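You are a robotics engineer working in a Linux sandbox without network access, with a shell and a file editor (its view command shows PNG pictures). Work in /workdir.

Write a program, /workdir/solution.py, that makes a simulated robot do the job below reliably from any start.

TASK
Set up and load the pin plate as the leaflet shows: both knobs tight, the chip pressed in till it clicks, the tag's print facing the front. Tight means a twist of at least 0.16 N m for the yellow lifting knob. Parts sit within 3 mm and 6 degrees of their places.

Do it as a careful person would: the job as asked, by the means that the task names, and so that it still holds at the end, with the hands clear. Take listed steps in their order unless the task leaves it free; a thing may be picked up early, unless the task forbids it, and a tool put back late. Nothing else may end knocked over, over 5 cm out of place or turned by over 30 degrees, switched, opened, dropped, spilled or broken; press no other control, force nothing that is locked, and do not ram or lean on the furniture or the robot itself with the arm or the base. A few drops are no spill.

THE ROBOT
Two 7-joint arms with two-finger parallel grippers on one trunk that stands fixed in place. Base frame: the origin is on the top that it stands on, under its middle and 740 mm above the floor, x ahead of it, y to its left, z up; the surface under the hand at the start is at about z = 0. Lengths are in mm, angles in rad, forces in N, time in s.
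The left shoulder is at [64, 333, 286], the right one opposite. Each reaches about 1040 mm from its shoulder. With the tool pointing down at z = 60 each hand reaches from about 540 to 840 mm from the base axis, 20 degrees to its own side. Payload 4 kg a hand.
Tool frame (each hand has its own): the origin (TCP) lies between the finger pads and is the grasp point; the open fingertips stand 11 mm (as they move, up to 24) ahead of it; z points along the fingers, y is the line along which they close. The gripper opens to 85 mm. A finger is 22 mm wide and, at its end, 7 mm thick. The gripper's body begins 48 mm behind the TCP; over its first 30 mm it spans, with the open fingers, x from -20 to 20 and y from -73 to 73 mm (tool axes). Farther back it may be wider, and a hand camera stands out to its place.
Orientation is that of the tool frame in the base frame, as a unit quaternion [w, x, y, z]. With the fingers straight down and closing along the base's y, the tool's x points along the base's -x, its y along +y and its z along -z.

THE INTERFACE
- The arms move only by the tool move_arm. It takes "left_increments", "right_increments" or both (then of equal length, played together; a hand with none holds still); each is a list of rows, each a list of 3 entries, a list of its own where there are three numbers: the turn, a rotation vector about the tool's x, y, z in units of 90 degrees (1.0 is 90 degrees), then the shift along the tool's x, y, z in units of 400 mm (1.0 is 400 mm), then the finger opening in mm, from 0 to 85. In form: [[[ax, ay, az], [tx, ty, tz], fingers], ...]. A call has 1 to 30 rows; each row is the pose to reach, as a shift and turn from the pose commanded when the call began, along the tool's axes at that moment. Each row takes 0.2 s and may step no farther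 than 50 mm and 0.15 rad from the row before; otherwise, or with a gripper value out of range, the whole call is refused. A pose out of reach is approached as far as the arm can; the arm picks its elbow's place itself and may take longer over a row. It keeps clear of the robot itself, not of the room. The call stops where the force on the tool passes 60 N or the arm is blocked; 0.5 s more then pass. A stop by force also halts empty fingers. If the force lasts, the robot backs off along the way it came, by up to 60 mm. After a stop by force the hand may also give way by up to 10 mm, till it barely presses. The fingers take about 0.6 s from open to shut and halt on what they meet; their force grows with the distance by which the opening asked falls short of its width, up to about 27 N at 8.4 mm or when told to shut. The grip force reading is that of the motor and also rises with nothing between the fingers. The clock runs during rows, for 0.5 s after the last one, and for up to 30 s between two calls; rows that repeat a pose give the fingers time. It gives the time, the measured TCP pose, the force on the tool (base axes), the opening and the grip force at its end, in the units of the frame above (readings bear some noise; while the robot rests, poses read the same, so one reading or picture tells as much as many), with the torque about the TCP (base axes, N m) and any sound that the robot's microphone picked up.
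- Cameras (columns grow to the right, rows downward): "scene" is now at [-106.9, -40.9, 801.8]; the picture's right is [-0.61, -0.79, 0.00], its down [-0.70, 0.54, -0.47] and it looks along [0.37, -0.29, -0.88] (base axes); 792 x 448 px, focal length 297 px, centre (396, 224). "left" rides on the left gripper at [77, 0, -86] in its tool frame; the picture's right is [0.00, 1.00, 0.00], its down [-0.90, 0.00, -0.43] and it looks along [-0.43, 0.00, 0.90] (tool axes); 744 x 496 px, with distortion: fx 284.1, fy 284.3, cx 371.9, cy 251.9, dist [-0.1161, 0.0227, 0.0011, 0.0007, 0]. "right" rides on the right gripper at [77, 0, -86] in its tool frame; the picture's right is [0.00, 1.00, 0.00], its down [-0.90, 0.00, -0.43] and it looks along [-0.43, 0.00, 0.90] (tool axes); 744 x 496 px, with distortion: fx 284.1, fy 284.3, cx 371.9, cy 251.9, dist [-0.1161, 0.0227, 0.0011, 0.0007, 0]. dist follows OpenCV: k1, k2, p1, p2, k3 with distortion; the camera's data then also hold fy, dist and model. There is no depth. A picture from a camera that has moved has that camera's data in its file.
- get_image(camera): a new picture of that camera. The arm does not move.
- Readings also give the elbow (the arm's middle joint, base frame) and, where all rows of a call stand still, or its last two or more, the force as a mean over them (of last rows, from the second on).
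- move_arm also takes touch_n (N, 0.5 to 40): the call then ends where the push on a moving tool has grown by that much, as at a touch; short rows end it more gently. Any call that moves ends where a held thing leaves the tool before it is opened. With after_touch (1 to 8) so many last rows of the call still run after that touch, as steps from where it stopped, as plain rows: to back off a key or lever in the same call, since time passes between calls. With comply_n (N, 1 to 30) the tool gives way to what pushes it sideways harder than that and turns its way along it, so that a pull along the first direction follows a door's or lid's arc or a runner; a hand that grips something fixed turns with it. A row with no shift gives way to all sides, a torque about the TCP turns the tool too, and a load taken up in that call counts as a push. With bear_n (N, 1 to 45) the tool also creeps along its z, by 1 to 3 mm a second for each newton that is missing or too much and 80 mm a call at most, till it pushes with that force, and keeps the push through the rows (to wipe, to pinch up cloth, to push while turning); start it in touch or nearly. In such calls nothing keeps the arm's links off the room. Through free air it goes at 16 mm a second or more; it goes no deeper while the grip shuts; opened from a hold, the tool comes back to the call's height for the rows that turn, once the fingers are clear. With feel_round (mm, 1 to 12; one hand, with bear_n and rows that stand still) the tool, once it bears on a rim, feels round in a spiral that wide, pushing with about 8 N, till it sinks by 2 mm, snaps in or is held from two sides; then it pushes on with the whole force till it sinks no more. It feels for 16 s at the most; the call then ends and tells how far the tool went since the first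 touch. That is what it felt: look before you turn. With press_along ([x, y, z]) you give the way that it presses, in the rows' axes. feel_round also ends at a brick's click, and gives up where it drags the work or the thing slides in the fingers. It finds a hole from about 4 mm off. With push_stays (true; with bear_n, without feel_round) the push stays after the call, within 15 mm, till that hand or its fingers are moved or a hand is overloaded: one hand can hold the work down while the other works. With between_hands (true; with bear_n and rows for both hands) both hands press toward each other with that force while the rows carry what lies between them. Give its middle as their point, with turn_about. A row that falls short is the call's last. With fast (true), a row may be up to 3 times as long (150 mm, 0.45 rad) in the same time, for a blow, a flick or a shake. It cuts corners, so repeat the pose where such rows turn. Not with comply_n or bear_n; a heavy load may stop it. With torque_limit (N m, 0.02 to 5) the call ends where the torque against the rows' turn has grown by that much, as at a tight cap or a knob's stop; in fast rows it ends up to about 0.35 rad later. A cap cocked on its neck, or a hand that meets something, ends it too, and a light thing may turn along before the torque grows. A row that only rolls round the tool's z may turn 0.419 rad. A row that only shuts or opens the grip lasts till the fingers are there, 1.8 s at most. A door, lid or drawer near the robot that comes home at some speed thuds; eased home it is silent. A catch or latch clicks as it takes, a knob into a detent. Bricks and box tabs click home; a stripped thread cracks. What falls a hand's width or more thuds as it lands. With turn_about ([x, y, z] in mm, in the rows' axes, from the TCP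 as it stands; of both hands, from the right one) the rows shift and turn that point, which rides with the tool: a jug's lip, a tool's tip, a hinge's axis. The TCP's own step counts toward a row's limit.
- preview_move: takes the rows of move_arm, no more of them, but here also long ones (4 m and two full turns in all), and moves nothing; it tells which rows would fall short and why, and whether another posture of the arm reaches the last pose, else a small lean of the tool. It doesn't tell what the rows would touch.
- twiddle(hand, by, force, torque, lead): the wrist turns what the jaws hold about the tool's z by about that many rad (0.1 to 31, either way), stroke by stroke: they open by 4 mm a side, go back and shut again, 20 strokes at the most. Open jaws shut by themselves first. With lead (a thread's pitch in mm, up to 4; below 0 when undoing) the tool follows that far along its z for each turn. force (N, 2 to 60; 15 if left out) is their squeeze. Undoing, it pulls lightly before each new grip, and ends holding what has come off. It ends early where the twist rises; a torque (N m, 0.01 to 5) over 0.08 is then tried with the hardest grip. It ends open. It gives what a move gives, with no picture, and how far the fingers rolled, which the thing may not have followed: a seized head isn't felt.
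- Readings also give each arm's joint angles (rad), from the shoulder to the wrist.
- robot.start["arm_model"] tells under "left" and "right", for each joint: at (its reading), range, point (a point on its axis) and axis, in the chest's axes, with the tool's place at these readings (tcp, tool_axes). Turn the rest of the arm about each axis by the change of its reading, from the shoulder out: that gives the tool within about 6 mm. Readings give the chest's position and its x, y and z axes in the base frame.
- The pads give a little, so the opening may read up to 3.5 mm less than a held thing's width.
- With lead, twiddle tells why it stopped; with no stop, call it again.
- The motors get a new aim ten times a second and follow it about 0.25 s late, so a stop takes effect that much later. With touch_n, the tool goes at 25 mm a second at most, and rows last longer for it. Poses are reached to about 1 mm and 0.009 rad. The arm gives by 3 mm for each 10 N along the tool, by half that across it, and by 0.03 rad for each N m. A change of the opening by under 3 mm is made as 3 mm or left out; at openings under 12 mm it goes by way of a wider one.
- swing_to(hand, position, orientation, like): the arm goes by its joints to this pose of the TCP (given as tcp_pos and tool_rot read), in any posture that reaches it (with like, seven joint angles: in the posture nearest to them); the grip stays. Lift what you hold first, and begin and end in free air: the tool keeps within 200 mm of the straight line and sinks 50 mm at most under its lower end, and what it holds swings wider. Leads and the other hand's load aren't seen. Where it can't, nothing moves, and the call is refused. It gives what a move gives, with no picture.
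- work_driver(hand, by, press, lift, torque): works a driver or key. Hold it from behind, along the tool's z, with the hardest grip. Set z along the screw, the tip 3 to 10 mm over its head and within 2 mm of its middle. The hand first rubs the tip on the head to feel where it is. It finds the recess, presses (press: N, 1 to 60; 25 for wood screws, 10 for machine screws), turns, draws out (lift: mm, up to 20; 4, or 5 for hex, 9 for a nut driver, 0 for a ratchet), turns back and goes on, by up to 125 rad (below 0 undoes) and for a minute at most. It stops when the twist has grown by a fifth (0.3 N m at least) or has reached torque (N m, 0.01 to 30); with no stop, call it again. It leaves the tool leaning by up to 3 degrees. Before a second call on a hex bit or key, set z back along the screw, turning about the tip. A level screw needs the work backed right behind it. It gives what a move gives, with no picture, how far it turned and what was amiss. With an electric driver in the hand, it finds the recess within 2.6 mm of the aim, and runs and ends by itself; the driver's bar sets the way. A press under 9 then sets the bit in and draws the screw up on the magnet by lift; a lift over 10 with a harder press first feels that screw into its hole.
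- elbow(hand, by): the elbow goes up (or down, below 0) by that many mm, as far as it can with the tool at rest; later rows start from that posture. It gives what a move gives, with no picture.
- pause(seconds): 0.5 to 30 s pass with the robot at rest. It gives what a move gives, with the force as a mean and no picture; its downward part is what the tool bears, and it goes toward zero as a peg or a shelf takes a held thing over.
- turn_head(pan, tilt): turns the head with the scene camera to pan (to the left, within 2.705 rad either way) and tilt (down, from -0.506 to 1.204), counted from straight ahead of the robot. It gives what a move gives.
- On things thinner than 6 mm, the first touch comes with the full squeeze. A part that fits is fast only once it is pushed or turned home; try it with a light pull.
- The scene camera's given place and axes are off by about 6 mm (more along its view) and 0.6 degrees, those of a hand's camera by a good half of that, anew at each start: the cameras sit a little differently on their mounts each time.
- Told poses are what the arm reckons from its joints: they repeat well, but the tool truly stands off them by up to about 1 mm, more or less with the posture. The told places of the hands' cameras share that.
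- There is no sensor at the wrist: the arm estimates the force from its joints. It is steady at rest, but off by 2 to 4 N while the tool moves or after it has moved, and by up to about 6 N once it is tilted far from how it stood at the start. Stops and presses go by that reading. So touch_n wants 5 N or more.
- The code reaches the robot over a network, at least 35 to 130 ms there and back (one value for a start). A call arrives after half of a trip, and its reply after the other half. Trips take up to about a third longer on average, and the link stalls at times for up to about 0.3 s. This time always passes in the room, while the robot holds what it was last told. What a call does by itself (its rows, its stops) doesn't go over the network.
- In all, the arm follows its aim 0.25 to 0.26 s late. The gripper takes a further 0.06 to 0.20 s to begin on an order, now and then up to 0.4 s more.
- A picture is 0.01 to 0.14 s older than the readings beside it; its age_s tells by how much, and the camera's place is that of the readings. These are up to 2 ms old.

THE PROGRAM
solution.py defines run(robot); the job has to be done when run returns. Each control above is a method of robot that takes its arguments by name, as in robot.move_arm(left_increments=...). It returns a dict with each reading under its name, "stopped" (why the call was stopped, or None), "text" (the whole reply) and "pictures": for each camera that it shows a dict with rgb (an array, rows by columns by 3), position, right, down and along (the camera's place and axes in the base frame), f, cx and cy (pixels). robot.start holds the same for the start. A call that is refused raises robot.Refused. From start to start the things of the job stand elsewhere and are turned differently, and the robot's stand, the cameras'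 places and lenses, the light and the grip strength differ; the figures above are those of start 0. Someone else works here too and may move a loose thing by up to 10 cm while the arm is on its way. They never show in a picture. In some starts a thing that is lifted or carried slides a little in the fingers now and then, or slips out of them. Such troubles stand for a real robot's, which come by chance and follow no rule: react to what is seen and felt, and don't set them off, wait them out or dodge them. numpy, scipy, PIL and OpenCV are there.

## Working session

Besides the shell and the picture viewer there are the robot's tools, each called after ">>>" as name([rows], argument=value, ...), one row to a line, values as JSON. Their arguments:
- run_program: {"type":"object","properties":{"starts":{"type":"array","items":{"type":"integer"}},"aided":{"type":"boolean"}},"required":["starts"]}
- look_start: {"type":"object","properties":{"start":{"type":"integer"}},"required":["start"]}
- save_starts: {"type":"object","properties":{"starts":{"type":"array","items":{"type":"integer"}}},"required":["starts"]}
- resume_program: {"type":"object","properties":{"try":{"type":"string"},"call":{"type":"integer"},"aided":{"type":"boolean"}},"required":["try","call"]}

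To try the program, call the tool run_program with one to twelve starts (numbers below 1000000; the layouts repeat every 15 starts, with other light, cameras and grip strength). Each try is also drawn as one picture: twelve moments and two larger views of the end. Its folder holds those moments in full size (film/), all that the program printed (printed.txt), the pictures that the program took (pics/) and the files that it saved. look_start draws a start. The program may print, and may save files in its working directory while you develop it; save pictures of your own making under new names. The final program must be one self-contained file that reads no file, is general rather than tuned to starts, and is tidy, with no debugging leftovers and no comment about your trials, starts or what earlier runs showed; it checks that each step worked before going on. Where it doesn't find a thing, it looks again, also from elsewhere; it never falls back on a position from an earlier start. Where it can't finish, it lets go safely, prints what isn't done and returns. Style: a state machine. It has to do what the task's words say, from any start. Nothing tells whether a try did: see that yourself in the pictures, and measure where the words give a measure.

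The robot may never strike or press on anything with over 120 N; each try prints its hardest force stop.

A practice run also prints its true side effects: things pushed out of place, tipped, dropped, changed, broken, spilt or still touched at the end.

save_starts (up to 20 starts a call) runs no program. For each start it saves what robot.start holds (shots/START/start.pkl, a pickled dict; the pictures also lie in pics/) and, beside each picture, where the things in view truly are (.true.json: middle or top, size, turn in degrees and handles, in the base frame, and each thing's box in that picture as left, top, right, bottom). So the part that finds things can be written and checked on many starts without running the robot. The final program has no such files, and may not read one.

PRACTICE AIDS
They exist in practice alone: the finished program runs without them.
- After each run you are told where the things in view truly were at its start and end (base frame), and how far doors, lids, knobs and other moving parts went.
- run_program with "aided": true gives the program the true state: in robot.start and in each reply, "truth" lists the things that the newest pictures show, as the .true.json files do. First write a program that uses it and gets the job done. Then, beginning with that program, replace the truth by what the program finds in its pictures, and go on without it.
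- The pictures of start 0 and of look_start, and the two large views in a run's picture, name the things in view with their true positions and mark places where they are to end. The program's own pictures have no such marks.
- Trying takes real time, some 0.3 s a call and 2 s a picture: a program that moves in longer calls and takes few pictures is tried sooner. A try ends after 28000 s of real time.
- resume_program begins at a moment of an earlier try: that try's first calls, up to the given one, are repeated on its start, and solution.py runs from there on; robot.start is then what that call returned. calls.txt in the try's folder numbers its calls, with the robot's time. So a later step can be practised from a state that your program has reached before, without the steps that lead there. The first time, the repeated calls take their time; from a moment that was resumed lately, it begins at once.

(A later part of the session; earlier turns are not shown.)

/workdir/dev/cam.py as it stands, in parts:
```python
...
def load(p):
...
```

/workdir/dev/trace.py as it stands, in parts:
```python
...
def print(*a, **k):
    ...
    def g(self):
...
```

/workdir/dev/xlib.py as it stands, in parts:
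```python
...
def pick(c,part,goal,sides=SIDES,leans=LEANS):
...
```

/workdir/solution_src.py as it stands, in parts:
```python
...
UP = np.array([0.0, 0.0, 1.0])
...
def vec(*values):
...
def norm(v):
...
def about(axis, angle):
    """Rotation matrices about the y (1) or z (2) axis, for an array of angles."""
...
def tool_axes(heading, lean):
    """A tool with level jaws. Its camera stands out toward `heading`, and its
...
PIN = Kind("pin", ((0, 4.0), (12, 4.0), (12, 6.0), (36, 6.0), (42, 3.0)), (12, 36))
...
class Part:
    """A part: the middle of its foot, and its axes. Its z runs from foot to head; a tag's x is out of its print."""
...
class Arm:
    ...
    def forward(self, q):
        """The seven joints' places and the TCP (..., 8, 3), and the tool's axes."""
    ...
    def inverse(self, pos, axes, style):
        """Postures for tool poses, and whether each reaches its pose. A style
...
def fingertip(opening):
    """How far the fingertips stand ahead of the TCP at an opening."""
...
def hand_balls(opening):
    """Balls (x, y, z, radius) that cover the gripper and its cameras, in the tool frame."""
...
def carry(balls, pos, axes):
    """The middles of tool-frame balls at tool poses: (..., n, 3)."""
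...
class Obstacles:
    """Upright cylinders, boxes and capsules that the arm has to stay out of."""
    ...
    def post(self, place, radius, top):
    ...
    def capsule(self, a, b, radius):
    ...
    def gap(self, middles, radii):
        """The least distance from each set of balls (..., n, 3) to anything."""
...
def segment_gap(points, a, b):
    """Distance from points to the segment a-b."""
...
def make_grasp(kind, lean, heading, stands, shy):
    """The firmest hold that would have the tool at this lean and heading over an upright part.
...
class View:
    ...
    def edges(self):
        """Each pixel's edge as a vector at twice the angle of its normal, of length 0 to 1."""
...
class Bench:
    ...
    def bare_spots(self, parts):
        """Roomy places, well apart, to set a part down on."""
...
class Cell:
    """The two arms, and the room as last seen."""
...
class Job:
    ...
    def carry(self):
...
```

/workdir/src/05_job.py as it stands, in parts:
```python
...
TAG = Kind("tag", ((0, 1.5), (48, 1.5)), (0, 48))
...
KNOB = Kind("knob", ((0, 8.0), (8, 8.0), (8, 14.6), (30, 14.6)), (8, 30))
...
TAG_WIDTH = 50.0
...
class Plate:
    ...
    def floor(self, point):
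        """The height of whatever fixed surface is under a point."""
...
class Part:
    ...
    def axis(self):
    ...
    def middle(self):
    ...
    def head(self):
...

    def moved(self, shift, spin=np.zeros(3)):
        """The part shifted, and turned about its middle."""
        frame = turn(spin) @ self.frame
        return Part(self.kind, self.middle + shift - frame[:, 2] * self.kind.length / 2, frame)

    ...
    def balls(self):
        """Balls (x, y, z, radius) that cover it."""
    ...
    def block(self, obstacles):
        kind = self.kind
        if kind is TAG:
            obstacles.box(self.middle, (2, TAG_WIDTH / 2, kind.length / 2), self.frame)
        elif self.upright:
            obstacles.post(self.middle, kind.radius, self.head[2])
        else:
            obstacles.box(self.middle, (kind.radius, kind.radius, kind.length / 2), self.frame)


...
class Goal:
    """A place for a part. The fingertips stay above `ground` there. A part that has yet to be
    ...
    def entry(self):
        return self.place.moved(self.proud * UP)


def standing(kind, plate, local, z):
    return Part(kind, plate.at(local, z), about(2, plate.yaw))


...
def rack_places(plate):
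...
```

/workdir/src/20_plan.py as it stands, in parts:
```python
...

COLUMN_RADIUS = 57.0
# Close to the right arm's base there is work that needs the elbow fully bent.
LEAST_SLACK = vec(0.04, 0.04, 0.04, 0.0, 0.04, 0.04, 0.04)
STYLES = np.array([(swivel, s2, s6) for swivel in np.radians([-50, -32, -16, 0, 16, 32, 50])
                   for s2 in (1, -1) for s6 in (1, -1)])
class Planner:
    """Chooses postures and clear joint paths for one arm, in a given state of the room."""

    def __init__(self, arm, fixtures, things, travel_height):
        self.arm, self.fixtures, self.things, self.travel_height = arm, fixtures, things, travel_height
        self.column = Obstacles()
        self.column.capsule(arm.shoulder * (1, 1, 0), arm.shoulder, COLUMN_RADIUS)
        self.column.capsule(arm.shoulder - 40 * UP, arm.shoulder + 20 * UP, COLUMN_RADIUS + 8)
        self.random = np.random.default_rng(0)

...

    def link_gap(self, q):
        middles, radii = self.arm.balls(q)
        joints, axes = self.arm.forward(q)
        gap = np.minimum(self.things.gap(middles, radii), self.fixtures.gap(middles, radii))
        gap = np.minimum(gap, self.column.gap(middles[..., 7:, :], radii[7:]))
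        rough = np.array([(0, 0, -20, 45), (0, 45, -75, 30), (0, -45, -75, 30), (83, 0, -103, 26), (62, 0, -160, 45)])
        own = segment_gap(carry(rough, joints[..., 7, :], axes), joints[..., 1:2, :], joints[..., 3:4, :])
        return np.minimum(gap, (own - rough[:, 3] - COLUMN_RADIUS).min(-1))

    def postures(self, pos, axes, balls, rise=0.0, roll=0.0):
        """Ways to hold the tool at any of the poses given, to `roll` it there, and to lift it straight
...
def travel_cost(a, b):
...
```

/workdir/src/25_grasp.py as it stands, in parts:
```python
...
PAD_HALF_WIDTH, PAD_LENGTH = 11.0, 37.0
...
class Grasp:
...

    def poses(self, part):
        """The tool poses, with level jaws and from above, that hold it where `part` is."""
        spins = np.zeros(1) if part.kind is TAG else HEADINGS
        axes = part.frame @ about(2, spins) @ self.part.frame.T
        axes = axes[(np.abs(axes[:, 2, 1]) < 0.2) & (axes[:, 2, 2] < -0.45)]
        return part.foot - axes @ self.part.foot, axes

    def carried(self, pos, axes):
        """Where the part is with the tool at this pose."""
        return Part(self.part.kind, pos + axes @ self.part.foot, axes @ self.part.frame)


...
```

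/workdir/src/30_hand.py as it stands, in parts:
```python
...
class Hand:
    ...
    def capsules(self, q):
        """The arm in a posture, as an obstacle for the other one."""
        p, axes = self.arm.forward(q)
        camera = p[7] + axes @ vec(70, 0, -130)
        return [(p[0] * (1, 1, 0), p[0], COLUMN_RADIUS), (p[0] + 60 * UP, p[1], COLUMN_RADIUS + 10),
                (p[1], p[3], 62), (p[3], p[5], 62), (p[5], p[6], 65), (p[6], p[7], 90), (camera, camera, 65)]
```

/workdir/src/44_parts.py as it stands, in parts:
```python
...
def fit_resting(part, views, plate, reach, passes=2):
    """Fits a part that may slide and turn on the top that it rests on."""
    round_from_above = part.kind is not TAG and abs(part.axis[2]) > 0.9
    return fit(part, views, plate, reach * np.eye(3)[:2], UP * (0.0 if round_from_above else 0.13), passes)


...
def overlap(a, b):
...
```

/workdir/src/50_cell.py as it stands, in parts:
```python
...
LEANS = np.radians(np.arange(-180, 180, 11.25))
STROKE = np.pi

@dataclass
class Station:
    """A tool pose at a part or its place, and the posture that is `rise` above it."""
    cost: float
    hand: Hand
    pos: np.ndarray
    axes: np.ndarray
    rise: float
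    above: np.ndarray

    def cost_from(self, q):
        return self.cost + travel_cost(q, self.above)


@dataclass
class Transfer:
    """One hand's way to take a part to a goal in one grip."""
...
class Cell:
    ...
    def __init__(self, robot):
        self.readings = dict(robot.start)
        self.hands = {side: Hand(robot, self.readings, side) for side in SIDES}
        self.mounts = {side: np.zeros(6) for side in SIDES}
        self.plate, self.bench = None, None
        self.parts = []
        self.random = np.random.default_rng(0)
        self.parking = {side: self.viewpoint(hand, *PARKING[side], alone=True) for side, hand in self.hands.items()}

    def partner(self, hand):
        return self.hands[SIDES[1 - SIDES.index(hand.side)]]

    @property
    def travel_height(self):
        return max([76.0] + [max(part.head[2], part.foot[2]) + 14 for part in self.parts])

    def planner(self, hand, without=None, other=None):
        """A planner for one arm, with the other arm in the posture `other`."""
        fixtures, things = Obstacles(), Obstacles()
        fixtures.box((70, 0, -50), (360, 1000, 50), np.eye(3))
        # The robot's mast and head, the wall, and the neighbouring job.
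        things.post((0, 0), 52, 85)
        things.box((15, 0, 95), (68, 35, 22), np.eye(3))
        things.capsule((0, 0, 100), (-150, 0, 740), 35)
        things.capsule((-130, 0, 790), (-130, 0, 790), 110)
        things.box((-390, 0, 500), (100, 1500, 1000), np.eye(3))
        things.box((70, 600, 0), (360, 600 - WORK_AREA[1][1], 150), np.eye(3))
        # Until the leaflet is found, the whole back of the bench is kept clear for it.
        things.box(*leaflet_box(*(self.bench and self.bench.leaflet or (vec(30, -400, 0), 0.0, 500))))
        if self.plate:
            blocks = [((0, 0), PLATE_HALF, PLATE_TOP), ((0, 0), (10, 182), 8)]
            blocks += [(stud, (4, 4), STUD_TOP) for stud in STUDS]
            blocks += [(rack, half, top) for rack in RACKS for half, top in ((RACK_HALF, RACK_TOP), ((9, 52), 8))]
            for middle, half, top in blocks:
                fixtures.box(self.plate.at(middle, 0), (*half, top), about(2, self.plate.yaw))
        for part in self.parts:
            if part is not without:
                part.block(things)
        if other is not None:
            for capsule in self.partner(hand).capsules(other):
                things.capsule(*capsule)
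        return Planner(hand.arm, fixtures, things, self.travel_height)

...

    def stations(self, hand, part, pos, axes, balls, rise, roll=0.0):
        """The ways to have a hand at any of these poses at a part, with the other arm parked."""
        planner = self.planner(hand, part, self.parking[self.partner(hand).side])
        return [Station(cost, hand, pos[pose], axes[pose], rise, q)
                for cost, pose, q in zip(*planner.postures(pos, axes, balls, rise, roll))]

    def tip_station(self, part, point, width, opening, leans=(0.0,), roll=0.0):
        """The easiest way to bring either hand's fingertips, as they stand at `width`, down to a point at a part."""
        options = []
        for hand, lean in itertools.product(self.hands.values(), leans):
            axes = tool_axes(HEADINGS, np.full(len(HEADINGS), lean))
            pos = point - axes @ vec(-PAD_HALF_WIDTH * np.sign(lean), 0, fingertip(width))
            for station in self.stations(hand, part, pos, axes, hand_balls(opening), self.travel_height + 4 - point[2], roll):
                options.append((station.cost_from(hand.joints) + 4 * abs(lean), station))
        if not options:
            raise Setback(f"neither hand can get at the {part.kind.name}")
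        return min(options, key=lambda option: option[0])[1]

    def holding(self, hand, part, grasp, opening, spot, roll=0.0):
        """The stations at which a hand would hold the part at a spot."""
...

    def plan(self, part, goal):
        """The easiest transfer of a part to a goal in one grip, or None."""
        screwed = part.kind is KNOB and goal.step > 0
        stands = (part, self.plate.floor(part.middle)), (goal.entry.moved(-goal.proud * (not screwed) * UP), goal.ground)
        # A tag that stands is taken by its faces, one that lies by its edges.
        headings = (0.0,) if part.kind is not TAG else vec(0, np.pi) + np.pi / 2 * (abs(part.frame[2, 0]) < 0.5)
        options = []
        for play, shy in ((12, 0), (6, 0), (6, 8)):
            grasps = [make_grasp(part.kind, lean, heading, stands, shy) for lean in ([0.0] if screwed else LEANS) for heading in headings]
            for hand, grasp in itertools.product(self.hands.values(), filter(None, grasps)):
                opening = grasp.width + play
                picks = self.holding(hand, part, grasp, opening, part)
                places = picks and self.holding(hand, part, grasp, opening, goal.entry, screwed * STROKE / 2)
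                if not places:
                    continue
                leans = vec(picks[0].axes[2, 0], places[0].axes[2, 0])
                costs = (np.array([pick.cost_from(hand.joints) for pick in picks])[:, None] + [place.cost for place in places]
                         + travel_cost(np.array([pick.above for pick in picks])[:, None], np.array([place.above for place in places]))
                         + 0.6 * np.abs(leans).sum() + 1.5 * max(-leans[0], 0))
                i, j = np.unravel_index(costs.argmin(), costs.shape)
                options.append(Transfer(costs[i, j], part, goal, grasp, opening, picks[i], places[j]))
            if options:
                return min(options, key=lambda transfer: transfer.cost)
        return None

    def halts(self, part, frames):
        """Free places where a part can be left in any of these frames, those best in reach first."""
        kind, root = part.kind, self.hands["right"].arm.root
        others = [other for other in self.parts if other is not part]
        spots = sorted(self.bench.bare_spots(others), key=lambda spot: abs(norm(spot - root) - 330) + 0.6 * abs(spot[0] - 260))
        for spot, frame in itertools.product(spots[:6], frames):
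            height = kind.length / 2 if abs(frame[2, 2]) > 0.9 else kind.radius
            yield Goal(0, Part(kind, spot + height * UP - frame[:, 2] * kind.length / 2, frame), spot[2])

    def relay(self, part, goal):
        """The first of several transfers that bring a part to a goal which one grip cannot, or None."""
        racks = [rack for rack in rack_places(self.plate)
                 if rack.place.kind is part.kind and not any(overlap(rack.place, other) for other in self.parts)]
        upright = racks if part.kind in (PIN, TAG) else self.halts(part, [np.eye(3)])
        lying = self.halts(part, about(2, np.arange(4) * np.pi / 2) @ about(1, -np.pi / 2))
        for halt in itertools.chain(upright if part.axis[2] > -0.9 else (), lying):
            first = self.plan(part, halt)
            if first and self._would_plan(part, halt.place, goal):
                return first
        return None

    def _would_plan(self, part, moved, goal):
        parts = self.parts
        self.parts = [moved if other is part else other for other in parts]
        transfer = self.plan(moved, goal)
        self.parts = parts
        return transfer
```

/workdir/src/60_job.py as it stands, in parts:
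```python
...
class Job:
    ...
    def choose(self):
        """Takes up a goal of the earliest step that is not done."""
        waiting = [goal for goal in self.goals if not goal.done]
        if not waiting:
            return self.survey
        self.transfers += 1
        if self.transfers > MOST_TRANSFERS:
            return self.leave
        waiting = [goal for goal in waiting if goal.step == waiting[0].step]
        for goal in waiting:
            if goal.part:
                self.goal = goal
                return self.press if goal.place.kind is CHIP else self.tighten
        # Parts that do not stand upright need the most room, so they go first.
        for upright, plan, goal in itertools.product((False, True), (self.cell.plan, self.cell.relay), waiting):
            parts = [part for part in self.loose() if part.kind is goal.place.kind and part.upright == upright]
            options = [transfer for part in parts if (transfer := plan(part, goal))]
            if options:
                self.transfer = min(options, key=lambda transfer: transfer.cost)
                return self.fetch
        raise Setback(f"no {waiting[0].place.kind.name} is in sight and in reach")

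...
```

```bash
cd /workdir && cat > dev/t31.py <<'EOF'
exec(open('/workdir/dev/slib.py').read())
st=pickle.load(open('/workdir/shots/0/start.pkl','rb'))
c=Cell(types.SimpleNamespace(start=st));h=c.hands['left'];qr=c.parking['right'];pr,_=c.hands['right'].arm.forward(qr);print(qr,pr)
for hd,ln,x in ((15,-11,157.5),(0,-22,137),(45,-11,151.5),(-135,34,144.5),(-120,34,144.5),(-150,45,138),(-90,34,175)):
    ax=tool_axes(np.radians(hd),np.radians(ln));g=make_grasp(PIN,np.radians(ln),0.,[(Part(PIN,vec(0,0,8)),20.)],0)
    pos=vec(x,-338,85)-ax@g.part.foot
    q,ok=h.arm.inverse(pos,ax,STYLES[12]);b=hand_balls(12);m=carry(b,pos,ax)
    d=np.minimum(segment_gap(m,vec(60,-330,0),vec(60,-330,286)),segment_gap(m,pr[1],pr[3]))-b[:,3]
    print(hd,ln,x,'q',q,'pos',pos)
    for i in np.argsort(d)[:40]:
        if m[i,2]>140 and d[i]<d.min()+45: print('     ',b[i],m[i].round(),d[i].round())
    p=h.arm.forward(q)[0];print('   joints',p[4:].round().tolist(),segment_gap(p[4:],pr[1],pr[3]).round())
EOF
OPENBLAS_NUM_THREADS=1 python3 dev/t31.py; grep -n "swing l" runs/018_start30/log.txt | sed -e 's/ F .* q / q /' | sed -n '2,22p'
```

```text
[-1.38  0.15  0.    1.61 -0.    1.38 -0.37] [[  60.   -330.    157.5 ]
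 [  54.71 -331.    285.8 ]
 [  54.52 -362.99  493.91]
 [  66.82 -392.41  701.91]
 [ 112.79 -592.07  663.2 ]
 [ 133.2  -694.1   643.5 ]
 [ 133.37 -694.14  476.  ]
 [ 133.37 -694.17  334.  ]]
15 -11 157.5 q [ 1.34  1.04 -0.    0.74 -0.2   1.35 -1.55] pos [ 158.24 -337.8   125.6 ]
      [ -9. -28. -22.  10.] [ 147. -312.  149.] 78.0
      [ -9. -14. -22.  10.] [ 150. -325.  149.] 80.0
      [ -9.   -42.22 -48.68  12.  ] [ 148. -297.  175.] 82.0
      [   0.    0. -132.   39.] [ 183. -331.  255.] 84.0
      [  0. -12. -68.  20.] [ 168. -323.  192.] 88.0
      [  0. -22. -92.  23.] [ 169. -312.  216.] 88.0
      [ -9.   -54.44 -71.36  12.  ] [ 149. -284.  197.] 88.0
      [   0.    0. -165.   39.] [ 189. -330.  288.] 90.0
      [ -9.  14. -22.  10.] [ 157. -353.  149.] 90.0
      [  0.  12. -68.  20.] [ 174. -346.  192.] 95.0
      [  9. -28. -22.  10.] [ 164. -307.  145.] 96.0
      [ -9.  28. -22.  10.] [ 161. -366.  149.] 97.0
      [  9. -14. -22.  10.] [ 167. -321.  145.] 98.0
      [  9.   -42.22 -48.68  12.  ] [ 165. -292.  172.] 99.0
      [  0.  22. -92.  23.] [ 181. -355.  216.] 100.0
      [  9.   -54.44 -71.36  12.  ] [ 166. -279.  194.] 105.0
      [  9.  14. -22.  10.] [ 174. -348.  145.] 106.0
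      [ -9.    42.22 -48.68  12.  ] [ 170. -378.  175.] 108.0
   joints [[191.0, -222.0, 452.0], [215.0, -322.0, 429.0], [184.0, -331.0, 265.0], [158.0, -338.0, 126.0]] [187. 159. 131. 191.]
0 -22 137 q [ 1.29  1.15 -0.    0.56 -0.37  1.55 -1.26] pos [ 138.63 -338.    126.4 ]
      [ -9. -14. -22.  10.] [ 139. -324.  150.] 69.0
      [ -9. -28. -22.  10.] [ 139. -310.  150.] 71.0
      [ -9.  14. -22.  10.] [ 139. -352.  150.] 72.0
      [ -9.  28. -22.  10.] [ 139. -366.  150.] 76.0
      [ -9.   -42.22 -48.68  12.  ] [ 149. -296.  175.] 83.0
      [  0. -12. -68.  20.] [ 164. -326.  189.] 84.0
      [  9. -14. -22.  10.] [ 155. -324.  143.] 85.0
      [  0.  12. -68.  20.] [ 164. -350.  189.] 86.0
      [  9. -28. -22.  10.] [ 155. -310.  143.] 87.0
      [  9.  14. -22.  10.] [ 155. -352.  143.] 88.0
      [   0.    0. -132.   39.] [ 188. -338.  249.] 89.0
      [ -9.    42.22 -48.68  12.  ] [ 149. -380.  175.] 90.0
      [  0. -22. -92.  23.] [ 173. -316.  212.] 91.0
      [  9.  28. -22.  10.] [ 155. -366.  143.] 92.0
      [  0.  22. -92.  23.] [ 173. -360.  212.] 94.0
      [ -9.   -54.44 -71.36  12.  ] [ 157. -284.  196.] 96.0
      [  9.   -42.22 -48.68  12.  ] [ 165. -296.  168.] 99.0
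      [   0.    0. -165.   39.] [ 200. -338.  279.] 102.0
   joints [[225.0, -237.0, 428.0], [255.0, -338.0, 413.0], [192.0, -338.0, 258.0], [139.0, -338.0, 126.0]] [202. 197. 140. 180.]
45 -11 151.5 q [ 1.36  0.95 -0.    0.95 -0.18  1.14 -2.08] pos [ 152.04 -337.46  125.6 ]
      [ -9.   -42.22 -48.68  12.  ] [ 123. -307.  175.] 55.0
      [ -9.   -54.44 -71.36  12.  ] [ 117. -296.  197.] 55.0
      [ -9. -28. -22.  10.] [ 129. -321.  149.] 60.0
      [  0. -22. -92.  23.] [ 149. -309.  216.] 68.0
      [ -9. -14. -22.  10.] [ 139. -331.  149.] 69.0
      [  9.   -42.22 -48.68  12.  ] [ 135. -295.  172.] 71.0
      [   0.    0. -132.   39.] [ 170. -320.  255.] 71.0
      [  9.   -54.44 -71.36  12.  ] [ 129. -283.  194.] 72.0
      [  0. -12. -68.  20.] [ 153. -320.  192.] 73.0
      [  9. -28. -22.  10.] [ 141. -308.  145.] 74.0
      [   0.    0. -165.   39.] [ 174. -315.  288.] 76.0
      [  9. -14. -22.  10.] [ 151. -318.  145.] 82.0
      [  0.  12. -68.  20.] [ 170. -337.  192.] 90.0
      [ -9.  14. -22.  10.] [ 159. -351.  149.] 91.0
      [  0.  22. -92.  23.] [ 180. -341.  216.] 97.0
   joints [[173.0, -198.0, 463.0], [194.0, -296.0, 429.0], [171.0, -318.0, 265.0], [152.0, -337.0, 126.0]] [195. 146. 119. 188.]
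-135 34 144.5 q [ 1.2   0.87 -0.    1.3  -0.74  0.86  1.62] pos [ 147.99 -334.51  126.3 ]
      [  83.    8. -103.   22.] [ 134. -337.  258.] 53.0
      [  9.  28. -22.  10.] [ 132. -311.  150.] 64.0
      [  83.   -8. -103.   22.] [ 146. -348.  258.] 66.0
      [  9.    42.22 -48.68  12.  ] [ 132. -291.  172.] 70.0
      [  9.  14. -22.  10.] [ 142. -321.  150.] 72.0
      [  62.   26. -160.   25.] [ 157. -289.  294.] 80.0
      [  9.    54.44 -71.36  12.  ] [ 132. -273.  190.] 80.0
      [ -9.    42.22 -48.68  12.  ] [ 143. -280.  162.] 85.0
      [  55.    0. -120.   14.] [ 163. -319.  257.] 90.0
      [  0.  12. -68.  20.] [ 166. -299.  183.] 91.0
      [  9. -14. -22.  10.] [ 161. -341.  150.] 92.0
      [ -9.    54.44 -71.36  12.  ] [ 143. -263.  180.] 95.0
      [  0.  22. -92.  23.] [ 169. -283.  203.] 96.0
   joints [[239.0, -130.0, 442.0], [270.0, -212.0, 383.0], [204.0, -278.0, 244.0], [148.0, -335.0, 126.0]] [286. 251. 164. 185.]
-120 34 144.5 q [ 1.24  0.79 -0.    1.47 -0.8   0.63  1.45] pos [ 146.97 -333.72  126.3 ]
      [  83.    8. -103.   22.] [ 134. -339.  258.] 53.0
      [  9.  28. -22.  10.] [ 125. -316.  150.] 57.0
      [  9.    42.22 -48.68  12.  ] [ 120. -296.  172.] 57.0
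      [  9.    54.44 -71.36  12.  ] [ 116. -278.  190.] 64.0
      [  9.  14. -22.  10.] [ 137. -323.  150.] 68.0
      [  83.   -8. -103.   22.] [ 148. -347.  258.] 68.0
      [  62.   26. -160.   25.] [ 143. -288.  294.] 69.0
      [ -9.    42.22 -48.68  12.  ] [ 128. -283.  162.] 71.0
      [ -9.    54.44 -71.36  12.  ] [ 124. -265.  180.] 79.0
      [  0.  12. -68.  20.] [ 156. -295.  183.] 82.0
      [  0.  22. -92.  23.] [ 154. -278.  203.] 84.0
      [  55.    0. -120.   14.] [ 158. -315.  257.] 85.0
      [  9. -14. -22.  10.] [ 162. -337.  150.] 92.0
   joints [[207.0, -106.0, 450.0], [234.0, -184.0, 383.0], [187.0, -265.0, 244.0], [147.0, -334.0, 126.0]] [288. 238. 153. 184.]
-150 45 138 q [ 1.11  1.   -0.    1.14 -0.89  1.14  1.96] pos [ 145.96 -333.4   125.31]
      [  83.    8. -103.   22.] [ 154. -319.  257.] 73.0
      [  9.  28. -22.  10.] [ 140. -305.  147.] 74.0
      [  9.  14. -22.  10.] [ 147. -317.  147.] 78.0
      [  83.   -8. -103.   22.] [ 162. -333.  257.] 80.0
      [  9.    42.22 -48.68  12.  ] [ 149. -283.  166.] 89.0
      [  9. -14. -22.  10.] [ 161. -341.  147.] 92.0
      [  9. -28. -22.  10.] [ 168. -353.  147.] 100.0
      [ -9.    42.22 -48.68  12.  ] [ 160. -276.  153.] 102.0
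   joints [[296.0, -144.0, 401.0], [336.0, -224.0, 344.0], [233.0, -283.0, 226.0], [146.0, -333.0, 125.0]] [312. 302. 194. 185.]
-90 34 175 q [ 1.34  0.72 -0.    1.62 -0.54  0.25  0.72] pos [ 175.   -333.06  126.3 ]
      [  9.    54.44 -71.36  12.  ] [ 121. -301.  190.] 55.0
      [  9.    42.22 -48.68  12.  ] [ 133. -313.  172.] 63.0
      [ -9.    54.44 -71.36  12.  ] [ 121. -286.  180.] 63.0
      [ -9.    42.22 -48.68  12.  ] [ 133. -298.  162.] 67.0
      [  62.   26. -160.   25.] [ 149. -295.  294.] 71.0
      [  9.  28. -22.  10.] [ 147. -328.  150.] 77.0
      [  0.  22. -92.  23.] [ 153. -282.  203.] 82.0
      [  83.    8. -103.   22.] [ 167. -344.  258.] 86.0
      [  0.  12. -68.  20.] [ 163. -295.  183.] 89.0
      [  9.  14. -22.  10.] [ 161. -328.  150.] 91.0
      [   0.    0. -132.   39.] [ 175. -259.  236.] 96.0
   joints [[158.0, -86.0, 457.0], [175.0, -160.0, 383.0], [175.0, -254.0, 244.0], [175.0, -333.0, 126.0]] [285. 218. 149. 200.]
52:    45 t83 swing l   pos [ 176.2 -337.9  125.8] q [ 1.31  1.06  0.    0.72 -0.2   1.37 -1.53]  
53:    46 t84 swing l   pos [ 161.2 -337.8  125.6] q [ 1.33  1.04  0.    0.75 -0.2   1.35 -1.55]  
56:    48 t96 swing l   pos [ 182.9 -332.9  124.6] q [ 1.02  1.04 -0.07  1.05 -0.79  1.18  1.93]  
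57:    49 t97 swing l   pos [ 168.2 -333.1  125.6] q [ 1.09  1.02  0.03  1.09 -0.89  1.19  1.96]  
58:    50 t98 swing l   pos [ 157.7 -333.4  124.9] q [ 1.08  1.01 -0.02  1.11 -0.86  1.16  1.95]  
59:    51 t98 swing l   pos [ 151.1 -333.7  125.9] q [ 1.09  1.   -0.02  1.12 -0.86  1.14  1.95]  
62:    53 t101 swing l   pos [ 178.3 -334.4  126.4] q [ 1.16  0.89  0.02  1.24 -0.74  0.92  1.64]  
63:    54 t102 swing l   pos [ 163.8 -334.6  125.7] q [ 1.16  0.88 -0.03  1.27 -0.7   0.88  1.61]  
64:    55 t103 swing l   pos [ 153.1 -334.1  126.2] q [ 1.17  0.87 -0.03  1.29 -0.71  0.86  1.6 ]  
67:    57 t106 swing l   pos [ 177.6 -334.2  126.8] q [ 1.18  0.81 -0.02  1.42 -0.78  0.67  1.47]  
68:    58 t106 swing l   pos [ 162.2 -333.8  126.2] q [ 1.2   0.8  -0.02  1.45 -0.78  0.64  1.46]  
69:    59 t107 swing l   pos [ 152.4 -333.9  126.6] q [ 1.22  0.8  -0.03  1.46 -0.78  0.62  1.45]  
73:    61 t111 swing l   pos [ 190.  -340.   139.7] q [ 1.13  0.88 -0.    1.22 -0.72  0.93  0.79]  
74:    62 t118 swing l   pos [ 176.  -338.3  126.3] q [ 1.24  1.22  0.02  0.41 -0.38  1.64 -1.23]  
75:    63 t119 swing l   pos [ 161.9 -338.5  127. ] q [ 1.26  1.19  0.02  0.47 -0.38  1.6  -1.24]  
76:    64 t119 swing l   pos [ 151.8 -338.   126.2] q [ 1.27  1.17  0.02  0.51 -0.38  1.58 -1.24]  
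77:    65 t120 swing l   pos [ 145.2 -337.8  126.9] q [ 1.28  1.16  0.01  0.53 -0.38  1.57 -1.25]  
78:    66 t121 swing l   pos [ 138.6 -337.9  126.8] q [ 1.29  1.16  0.01  0.55 -0.38  1.55 -1.25]  
81:    68 t125 swing l   pos [ 175.7 -337.4  126.5] q [ 1.33  0.96  0.04  0.91 -0.21  1.18 -2.02]  
82:    69 t126 swing l   pos [ 161.6 -337.7  125.5] q [ 1.35  0.96  0.02  0.93 -0.2   1.16 -2.05]  
85:    71 t134 swing l   pos [ 222.5 -369.9  128.9] q [ 1.13  1.23 -0.02  0.42 -0.48  1.52  0.07]  
```

```bash
cd /workdir && python3 - <<'EOF'
def sub(p,a,b):
    s=open(p).read();assert s.count(a)==1,(p,a,s.count(a));open(p,'w').write(s.replace(a,b))
def between(p,a,b,new):
    s=open(p).read();i=s.index(a);j=s.index(b,i) if b else len(s);open(p,'w').write(s[:i]+new+s[j:])

# ---- planner: the robot's own keep-out round the columns
sub('src/20_plan.py',"COLUMN_RADIUS = 57.0\n","""# The robot keeps its hands this far from each arm's column, and reckons with a bulge at the back of the wrist.
COLUMN_RADIUS = 61.0
WRIST_BULGE = np.array([(-47.0, 0, -145, 20)])
""")
between('src/20_plan.py',"    def __init__(self, arm, fixtures","    def link_gap","""    def __init__(self, arm, columns, fixtures, things, travel_height):
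        self.arm, self.columns, self.fixtures, self.things, self.travel_height = arm, columns, fixtures, things, travel_height
        self.random = np.random.default_rng(0)

    def hand_gap(self, pos, axes, balls):
        bulging = np.r_[balls, WRIST_BULGE]
        return np.minimum(self.things.gap(carry(balls, pos, axes), balls[:, 3]),
                          self.columns.gap(carry(bulging, pos, axes), bulging[:, 3]))

""")
sub('src/20_plan.py',"self.column.gap(middles[..., 7:, :], radii[7:])","self.columns.gap(middles[..., 7:, :], radii[7:])")
sub('src/20_plan.py',"rough[:, 3] - COLUMN_RADIUS).min(-1))","rough[:, 3] - LINK_RADIUS).min(-1))")
sub('src/20_plan.py',"WRIST_BULGE = ","LINK_RADIUS = 60.0\nWRIST_BULGE = ")
between('src/30_hand.py',"        return [(p[0] * (1, 1, 0)",None,"""        return [(p[1], p[3], LINK_RADIUS), (p[3], p[5], LINK_RADIUS), (p[5], p[6], 65), (p[6], p[7], 90), (camera, camera, 65)]


""")
sub('src/50_cell.py',"""        fixtures, things = Obstacles(), Obstacles()
""","""        columns, fixtures, things = Obstacles(), Obstacles(), Obstacles()
        for shoulder in (each.arm.shoulder for each in self.hands.values()):
            columns.capsule(shoulder * (1, 1, 0), shoulder, COLUMN_RADIUS)
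""")
sub('src/50_cell.py',"Planner(hand.arm, fixtures, things, self.travel_height)","Planner(hand.arm, columns, fixtures, things, self.travel_height)")

# ---- grasps
between('src/25_grasp.py',"@dataclass\nclass Grasp","    def poses",'''@dataclass
class Grasp:
    """A part as it sits in the jaws (in the tool frame), the width that they take
    it by, and how much nearer to the fingertips that is than the firmest hold."""
    part: Part
    width: float
    shy: float = 0.0

''')
between('src/25_grasp.py',"    def carried(",None,'''
def make_grasps(kind, lean, heading, stands):
    """The firmest hold that would have the tool at this lean and heading over an upright part, and
    some shallower ones. In each of the `stands` (part, ground) the fingertips stay above the ground."""
    frame = tool_axes(heading, lean).T
    width = TAG_WIDTH if kind is TAG and abs(frame[1, 1]) > 0.5 else 2 * kind.radius
    tip = fingertip(width)

    def firmness(feet):
        line = feet[:, None, :] + np.arange(kind.body[0], kind.body[1] + 0.5)[:, None] * frame[:, 2]
        inside = np.minimum(PAD_HALF_WIDTH - np.abs(line[..., 0]), PAD_LENGTH / 2 - np.abs(line[..., 2] - tip + PAD_LENGTH / 2))
        hold = np.clip(inside + 0.5, 0, 3.5).sum(-1) + 0.1 * np.maximum(inside, 0).sum(-1) + 0.01 * line[..., 2].mean(-1)
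        return hold * (line[..., 2].min(-1) >= -25)

    feet = np.stack(np.meshgrid(np.arange(-60, 60.5), [0.0], np.arange(-40, 85.5)), -1).reshape(-1, 3)
    for part, ground in stands:
        _, axes = Grasp(Part(kind, np.zeros(3), frame), width).poses(part)
        if not len(axes):
            return []
        corners = vec((-PAD_HALF_WIDTH, 0, tip), (PAD_HALF_WIDTH, 0, tip)) - feet[:, None, :]
        feet = feet[(corners @ axes[0, 2]).min(-1) + part.foot[2] >= ground + (2.9 if part.on_end else 1.2)]
    if not len(feet):
        return []
    firmest = feet[firmness(feet).argmax()]
    return [Grasp(Part(kind, firmest + shy * UP, frame), width, shy)
            for shy in (0.0, 5.0, 10.0) if firmness(firmest[None] + shy * UP)[0] >= 12 + 3 * shy]


''')
sub('src/05_job.py',"""    def moved(self, shift""","""    @property
    def on_end(self):
        return abs(self.axis[2]) > 0.9

    def moved(self, shift""")
sub('src/05_job.py',"        elif self.upright:\n            obstacles.post(self.middle, kind.radius, self.head[2])","        elif self.on_end:\n            obstacles.post(self.middle, kind.radius, self.middle[2] + kind.length / 2)")
sub('src/44_parts.py',"part.kind is not TAG and abs(part.axis[2]) > 0.9","part.kind is not TAG and part.on_end")

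# ---- planning the transfers
sub('src/50_cell.py',"""    def cost_from(self, q):
        return self.cost + travel_cost(q, self.above)
""","""    def cost_from(self, q):
        return self.cost + travel_cost(q, self.above)

    def resembles(self, other):
        return self.hand is other.hand and norm(self.pos - other.pos) < 25 and np.trace(self.axes.T @ other.axes) > 2.85
""")
sub('src/50_cell.py',"        self.parts = []\n","        self.parts, self.shunned = [], []\n")
between('src/50_cell.py',"    def stations(","    def tip_station",'''    def stations(self, hand, part, pos, axes, balls, rise, roll=0.0):
        """The ways to have a hand at any of these poses at a part, with the other arm parked.
        Those that resemble one which has failed cost more."""
        planner = self.planner(hand, part, self.parking[self.partner(hand).side])
        stations = [Station(cost, hand, pos[pose], axes[pose], rise, q)
                    for cost, pose, q in zip(*planner.postures(pos, axes, balls, rise, roll))]
        for station in stations:
            station.cost += 3 * sum(station.resembles(other) for other in self.shunned)
        return stations

''')
between('src/50_cell.py',"    def plan(self","    def halts(",'''    def grasps(self, part, goal):
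        """The holds that suit a part both where it is and at a goal."""
        stands = (part, self.plate.floor(part.middle)), (goal.entry if goal.screwed else goal.place, goal.ground)
        # A tag that stands is taken by its faces, one that lies by its edges.
        headings = (0.0,) if part.kind is not TAG else vec(0, np.pi) + np.pi / 2 * (abs(part.frame[2, 0]) < 0.5)
        return [grasp for lean in ([0.0] if goal.screwed else LEANS) for heading in headings
                for grasp in make_grasps(part.kind, lean, heading, stands)]

    def plan(self, parts, goal):
        """The easiest transfer of any of these parts to a goal in one grip, or None."""
        offers = []
        for part in parts:
            for grasp, play in itertools.product(self.grasps(part, goal), (12, 6)):
                leans = vec(*(grasp.poses(spot)[1][0, 2, 0] for spot in (part, goal.entry)))
                handicap = 0.6 * np.abs(leans).sum() + 1.5 * max(-leans[0], 0) + 0.15 * grasp.shy + 0.15 * (12 - play)
                offers += [(handicap, part, grasp, grasp.width + play, hand) for hand in self.hands.values()]
        best, least, known = None, np.inf, {}
        for handicap, part, grasp, opening, hand in sorted(offers, key=lambda offer: offer[0]):
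            if handicap + 0.5 > least:
                break
            in_the_way = part if norm(part.middle - goal.place.middle) < 100 else None
            key = hand.side, in_the_way, opening, *grasp.part.foot, *grasp.part.axis.round(2), *grasp.part.frame[0].round(2)
            if key not in known:
                known[key] = self.holding(hand, in_the_way, grasp, opening, goal.entry, goal.screwed * STROKE / 2)
            places = known[key]
            hopeful = places and handicap + 0.5 + min(place.cost for place in places) < least
            picks = hopeful and self.holding(hand, part, grasp, opening, part)
            if not picks:
                continue
            costs = (np.array([pick.cost_from(hand.joints) for pick in picks])[:, None] + [place.cost for place in places] + handicap
                     + travel_cost(np.array([pick.above for pick in picks])[:, None], np.array([place.above for place in places])))
            if costs.min() < least:
                i, j = np.unravel_index(costs.argmin(), costs.shape)
                best, least = Transfer(costs.min(), part, goal, grasp, opening, picks[i], places[j]), costs.min()
        return best

''')
between('src/50_cell.py',"    def halts(",None,'''    def halts(self, part, frames):
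        """Free places where a part can be left in any of these frames: in a rack, or on the bench, well in reach."""
        kind, root = part.kind, self.hands["right"].arm.root
        others = [other for other in self.parts if other is not part]
        if any(frame[2, 2] > 0.9 for frame in frames):
            yield from (rack for rack in rack_places(self.plate)
                        if rack.place.kind is kind and not any(overlap(rack.place, other) for other in others))
        spots = sorted(self.bench.bare_spots(others), key=lambda spot: abs(norm(spot - root) - 330) + 0.6 * abs(spot[0] - 260))
        for spot, frame in itertools.product(spots[:6], frames):
            height = kind.length / 2 if abs(frame[2, 2]) > 0.9 else kind.radius
            if kind is not TAG or abs(frame[2, 0]) > 0.9:
                yield Goal(0, Part(kind, spot + height * UP - frame[:, 2] * kind.length / 2, frame), spot[2])

    def relay(self, parts, goal):
        """The first of two transfers that bring one of these parts to a goal, or None."""
        lying = about(2, np.arange(4) * np.pi / 2) @ about(1, -np.pi / 2)
        for frames, part in itertools.product((np.eye(3)[None], lying), parts):
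            for halt in self.halts(part, frames):
                first = self.plan([part], halt)
                if first and self._would_plan(part, halt.place, goal):
                    return first
        return None

    def _would_plan(self, part, moved, goal):
        parts = self.parts
        self.parts = [moved if other is part else other for other in parts]
        transfer = self.plan([moved], goal)
        self.parts = parts
        return transfer


''')
sub('src/05_job.py',"""        return self.place.moved(self.proud * UP)
""","""        return self.place.moved(self.proud * UP)

    @property
    def screwed(self):
        return self.place.kind is KNOB and self.step > 0
""")
sub('src/60_job.py',"""            options = [transfer for part in parts if (transfer := plan(part, goal))]
            if options:
                self.transfer = min(options, key=lambda transfer: transfer.cost)
                return self.fetch
""","""            self.transfer = plan(parts, goal)
            if self.transfer:
                return self.fetch
""")
EOF
(OPENBLAS_NUM_THREADS=1 python3 dev/t26.py 0 7 > /tmp/d0.txt 2>&1 &  OPENBLAS_NUM_THREADS=1 python3 dev/t26.py 2 1 > /tmp/d1.txt 2>&1; wait); cat /tmp/d0.txt /tmp/d1.txt | awk '/layout/{n=0} {n++; if (n<5 || $1!="pin") print}'
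```

```text
layout 0 20
   pin [ 286. -633.]->[ 132. -339.] right c4.9 open24 pick(l56 h-150) place(l56 h180) foot[-24.   0.  37.] swings 3 3.2s
   pin [ 286. -669.]->[ 166. -319.] right c2.4 open24 pick(l56 h-150) place(l56 h180) foot[-24.   0.  32.] swings 3 8.6s
   pin [ 250. -633.]->[ 166. -358.] right c2.6 open24 pick(l56 h-135) place(l56 h150) foot[-24.   0.  32.] swings 3 9.2s
   knob [  31. -159.]->[ 201. -261.] left c2.1 open41 pick(l0 h-105) place(l0 h-0) foot[ 0.  0. 27.] swings 6 1.4s
      tighten left c0.1 [ 0. 90.] [ 1.5   0.9   0.35  1.16 -0.3   1.14 -2.72]
   tag [ 170. -651.]->[ 133. -513.] right c1.6 open15 pick(l-22 h-90) place(l-22 h-90) foot[14.  0. 40.] swings 3 0.4s
   chip [ 106. -134.]->[ 267. -263.] left c1.2 open36 pick(l0 h135) place(l0 h150) foot[-2.  0. 35.] swings 3 0.8s
      press left c0.0 [  0. 150.] [ 1.23  0.93 -0.    1.04  0.    1.17  2.43]
   chip [ 267. -263.]U->[ 354. -428.] RELAY lying left c4.4 open36 pick(l56 h-150) place(l-34 h90) foot[-2.  0. 20.] swings 3 1.7s
   chip [ 354. -428.]L->[ 267. -263.] right c3.4 open36 pick(l-34 h-90) place(l56 h-105) foot[-19.   0.  31.] swings 4 0.5s
      press left c0.0 [  0. 150.] [ 1.23  0.93 -0.    1.04  0.    1.17  2.43]
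   knob [  51. -654.]->[ 201. -521.] right c2.1 open41 pick(l0 h-90) place(l0 h-30) foot[ 0.  0. 27.] swings 4 0.7s
      tighten right c1.1 [ 0. 45.] [-1.84  0.54 -1.21  2.42  0.84  0.7   0.77]
   brass billet [ 344. -317.]->[ 155. -339.] left c3.0 open44 pick(l45 h-120) place(l45 h-135) foot[-35.   0.  47.] swings 3 3.1s
   aluminium billet [287.  39.]->[ 155. -443.] left c2.5 open56 pick(l56 h-165) place(l56 h-120) foot[-40.   0.  38.] swings 3 2.8s
   aluminium billet [ -36. -704.]->[ 247. -339.] right c2.8 open56 pick(l-22 h-105) place(l-22 h-0) foot[22.  0. 53.] swings 4 4.2s
   brass billet [ 344. -739.]->[ 247. -443.] right c2.6 open44 pick(l-11 h-75) place(l-11 h-60) foot[10.  0. 57.] swings 2 3.5s
layout 7 20
   pin [ 296. -198.]L->[ 354. -348.] RELAY lying left c2.6 open24 pick(l11 h-92) place(l11 h-90) foot[-22.   0.  17.] swings 2 20.9s
   pin [ 354. -348.]L->[ 131. -338.] right c4.4 open24 pick(l-34 h-90) place(l56 h180) foot[-20.   0.  39.] swings 4 0.8s
   pin [ 286. -113.]->[ 165. -319.] left c2.0 open24 pick(l34 h180) place(l34 h-165) foot[-19.   0.  37.] swings 4 4.8s
SETBACK the left arm has no clear way
layout 2 20
   pin [ 205. -592.]L->[ 131. -337.] left c5.1 open24 pick(l45 h-85) place(l-45 h15) foot[14.  0. 43.] swings 3 0.8s
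   pin [ 214. -147.]->[ 165. -317.] left c1.8 open24 pick(l-11 h45) place(l-11 h45) foot[ 7.  0. 40.] swings 2 4.3s
   pin [ 214. -111.]->[ 165. -357.] left c2.0 open24 pick(l-11 h-0) place(l-11 h30) foot[ 7.  0. 40.] swings 2 3.7s
   knob [  42. -197.]->[ 199. -259.] left c3.0 open41 pick(l0 h150) place(l0 h-0) foot[ 0.  0. 27.] swings 5 1.4s
      tighten left c0.1 [ 0. 90.] [ 1.5   0.89  0.35  1.17 -0.3   1.13 -2.72]
   tag [ 168. -649.]->[ 131. -511.] right c1.7 open15 pick(l-22 h-90) place(l-22 h-90) foot[14.  0. 40.] swings 3 0.4s
   chip [ 167. -125.]->[ 265. -261.] left c1.7 open36 pick(l0 h135) place(l0 h135) foot[-2.  0. 35.] swings 3 1.7s
      press left c0.0 [  0. 135.] [ 1.23  0.93 -0.    1.05  0.    1.16  2.69]
   knob [  68. -675.]->[ 199. -519.] right c2.2 open41 pick(l0 h-90) place(l0 h-30) foot[ 0.  0. 27.] swings 4 0.8s
      tighten right c1.2 [ 0. 45.] [-1.85  0.53 -1.21  2.43  0.84  0.69  0.76]
   brass billet [ 110. -203.]->[ 153. -337.] left c3.2 open44 pick(l45 h-165) place(l45 h-150) foot[-35.   0.  47.] swings 4 3.7s
   aluminium billet [ 316. -536.]->[ 153. -441.] left c2.2 open56 pick(l56 h-105) place(l56 h-120) foot[-40.   0.  38.] swings 3 1.9s
   aluminium billet [  32. -106.]->[ 245. -337.] left c2.2 open56 pick(l45 h165) place(l45 h-120) foot[-35.   0.  45.] swings 4 2.2s
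   brass billet [  46. -773.]->[ 245. -441.] right c2.3 open44 pick(l-11 h-120) place(l-11 h-60) foot[10.  0. 57.] swings 3 2.4s
layout 1 20
   pin [ 287. -163.]->[ 132. -389.] left c3.2 open24 pick(l56 h-135) place(l56 h-150) foot[-24.   0.  32.] swings 3 8.4s
   pin [ 287. -199.]->[ 166. -369.] left c1.3 open24 pick(l34 h-165) place(l34 h-150) foot[-19.   0.  37.] swings 3 2.2s
   pin [ 251. -199.]->[ 166. -409.] left c2.5 open24 pick(l22 h-150) place(l22 h-135) foot[-14.   0.  39.] swings 2 9.6s
   chip [ 175. -176.]->[ 266. -313.] left c1.8 open36 pick(l0 h135) place(l0 h135) foot[-2.  0. 35.] swings 3 2.6s
      press left c0.0 [  0. 135.] [ 1.26  1.07 -0.    0.73  0.    1.34  2.67]
   tag [ 169. -701.]->[ 132. -563.] right c1.2 open15 pick(l-11 h-90) place(l-11 h-90) foot[ 8.  0. 41.] swings 3 1.3s
   knob [  90. -728.]->[ 200. -571.] right c1.0 open41 pick(l0 h-90) place(l0 h-60) foot[ 0.  0. 27.] swings 2 1.2s
      tighten right c0.6 [  0. -30.] [-1.05  0.3   0.    2.33 -0.    0.51  0.53]
   knob [  40. -234.]->[270. -92.] RELAY left c2.9 open41 pick(l-22 h120) place(l-22 h180) foot[ 8.  0. 28.] swings 5 7.4s
   knob [270. -92.]->[ 200. -311.] left c2.1 open41 pick(l0 h-90) place(l0 h-15) foot[ 0.  0. 27.] swings 2 0.7s
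      tighten left c0.8 [ 0. 75.] [ 1.35  1.01 -0.    0.87  0.    1.26 -2.66]
   brass billet [ 195. -833.]->[ 154. -389.] right c3.5 open44 pick(l45 h-150) place(l45 h180) foot[-35.   0.  47.] swings 4 4.5s
   aluminium billet [ 357. -255.]->[ 154. -493.] right c2.2 open56 pick(l34 h-90) place(l34 h180) foot[-28.   0.  50.] swings 2 2.2s
   aluminium billet [   0. -845.]->[ 246. -389.] right c2.9 open56 pick(l34 h180) place(l34 h180) foot[-28.   0.  50.] swings 3 4.2s
   brass billet [  44. -413.]->[ 246. -493.] right c3.7 open44 pick(l56 h75) place(l56 h180) foot[-40.   0.  39.] swings 2 5.1s
```

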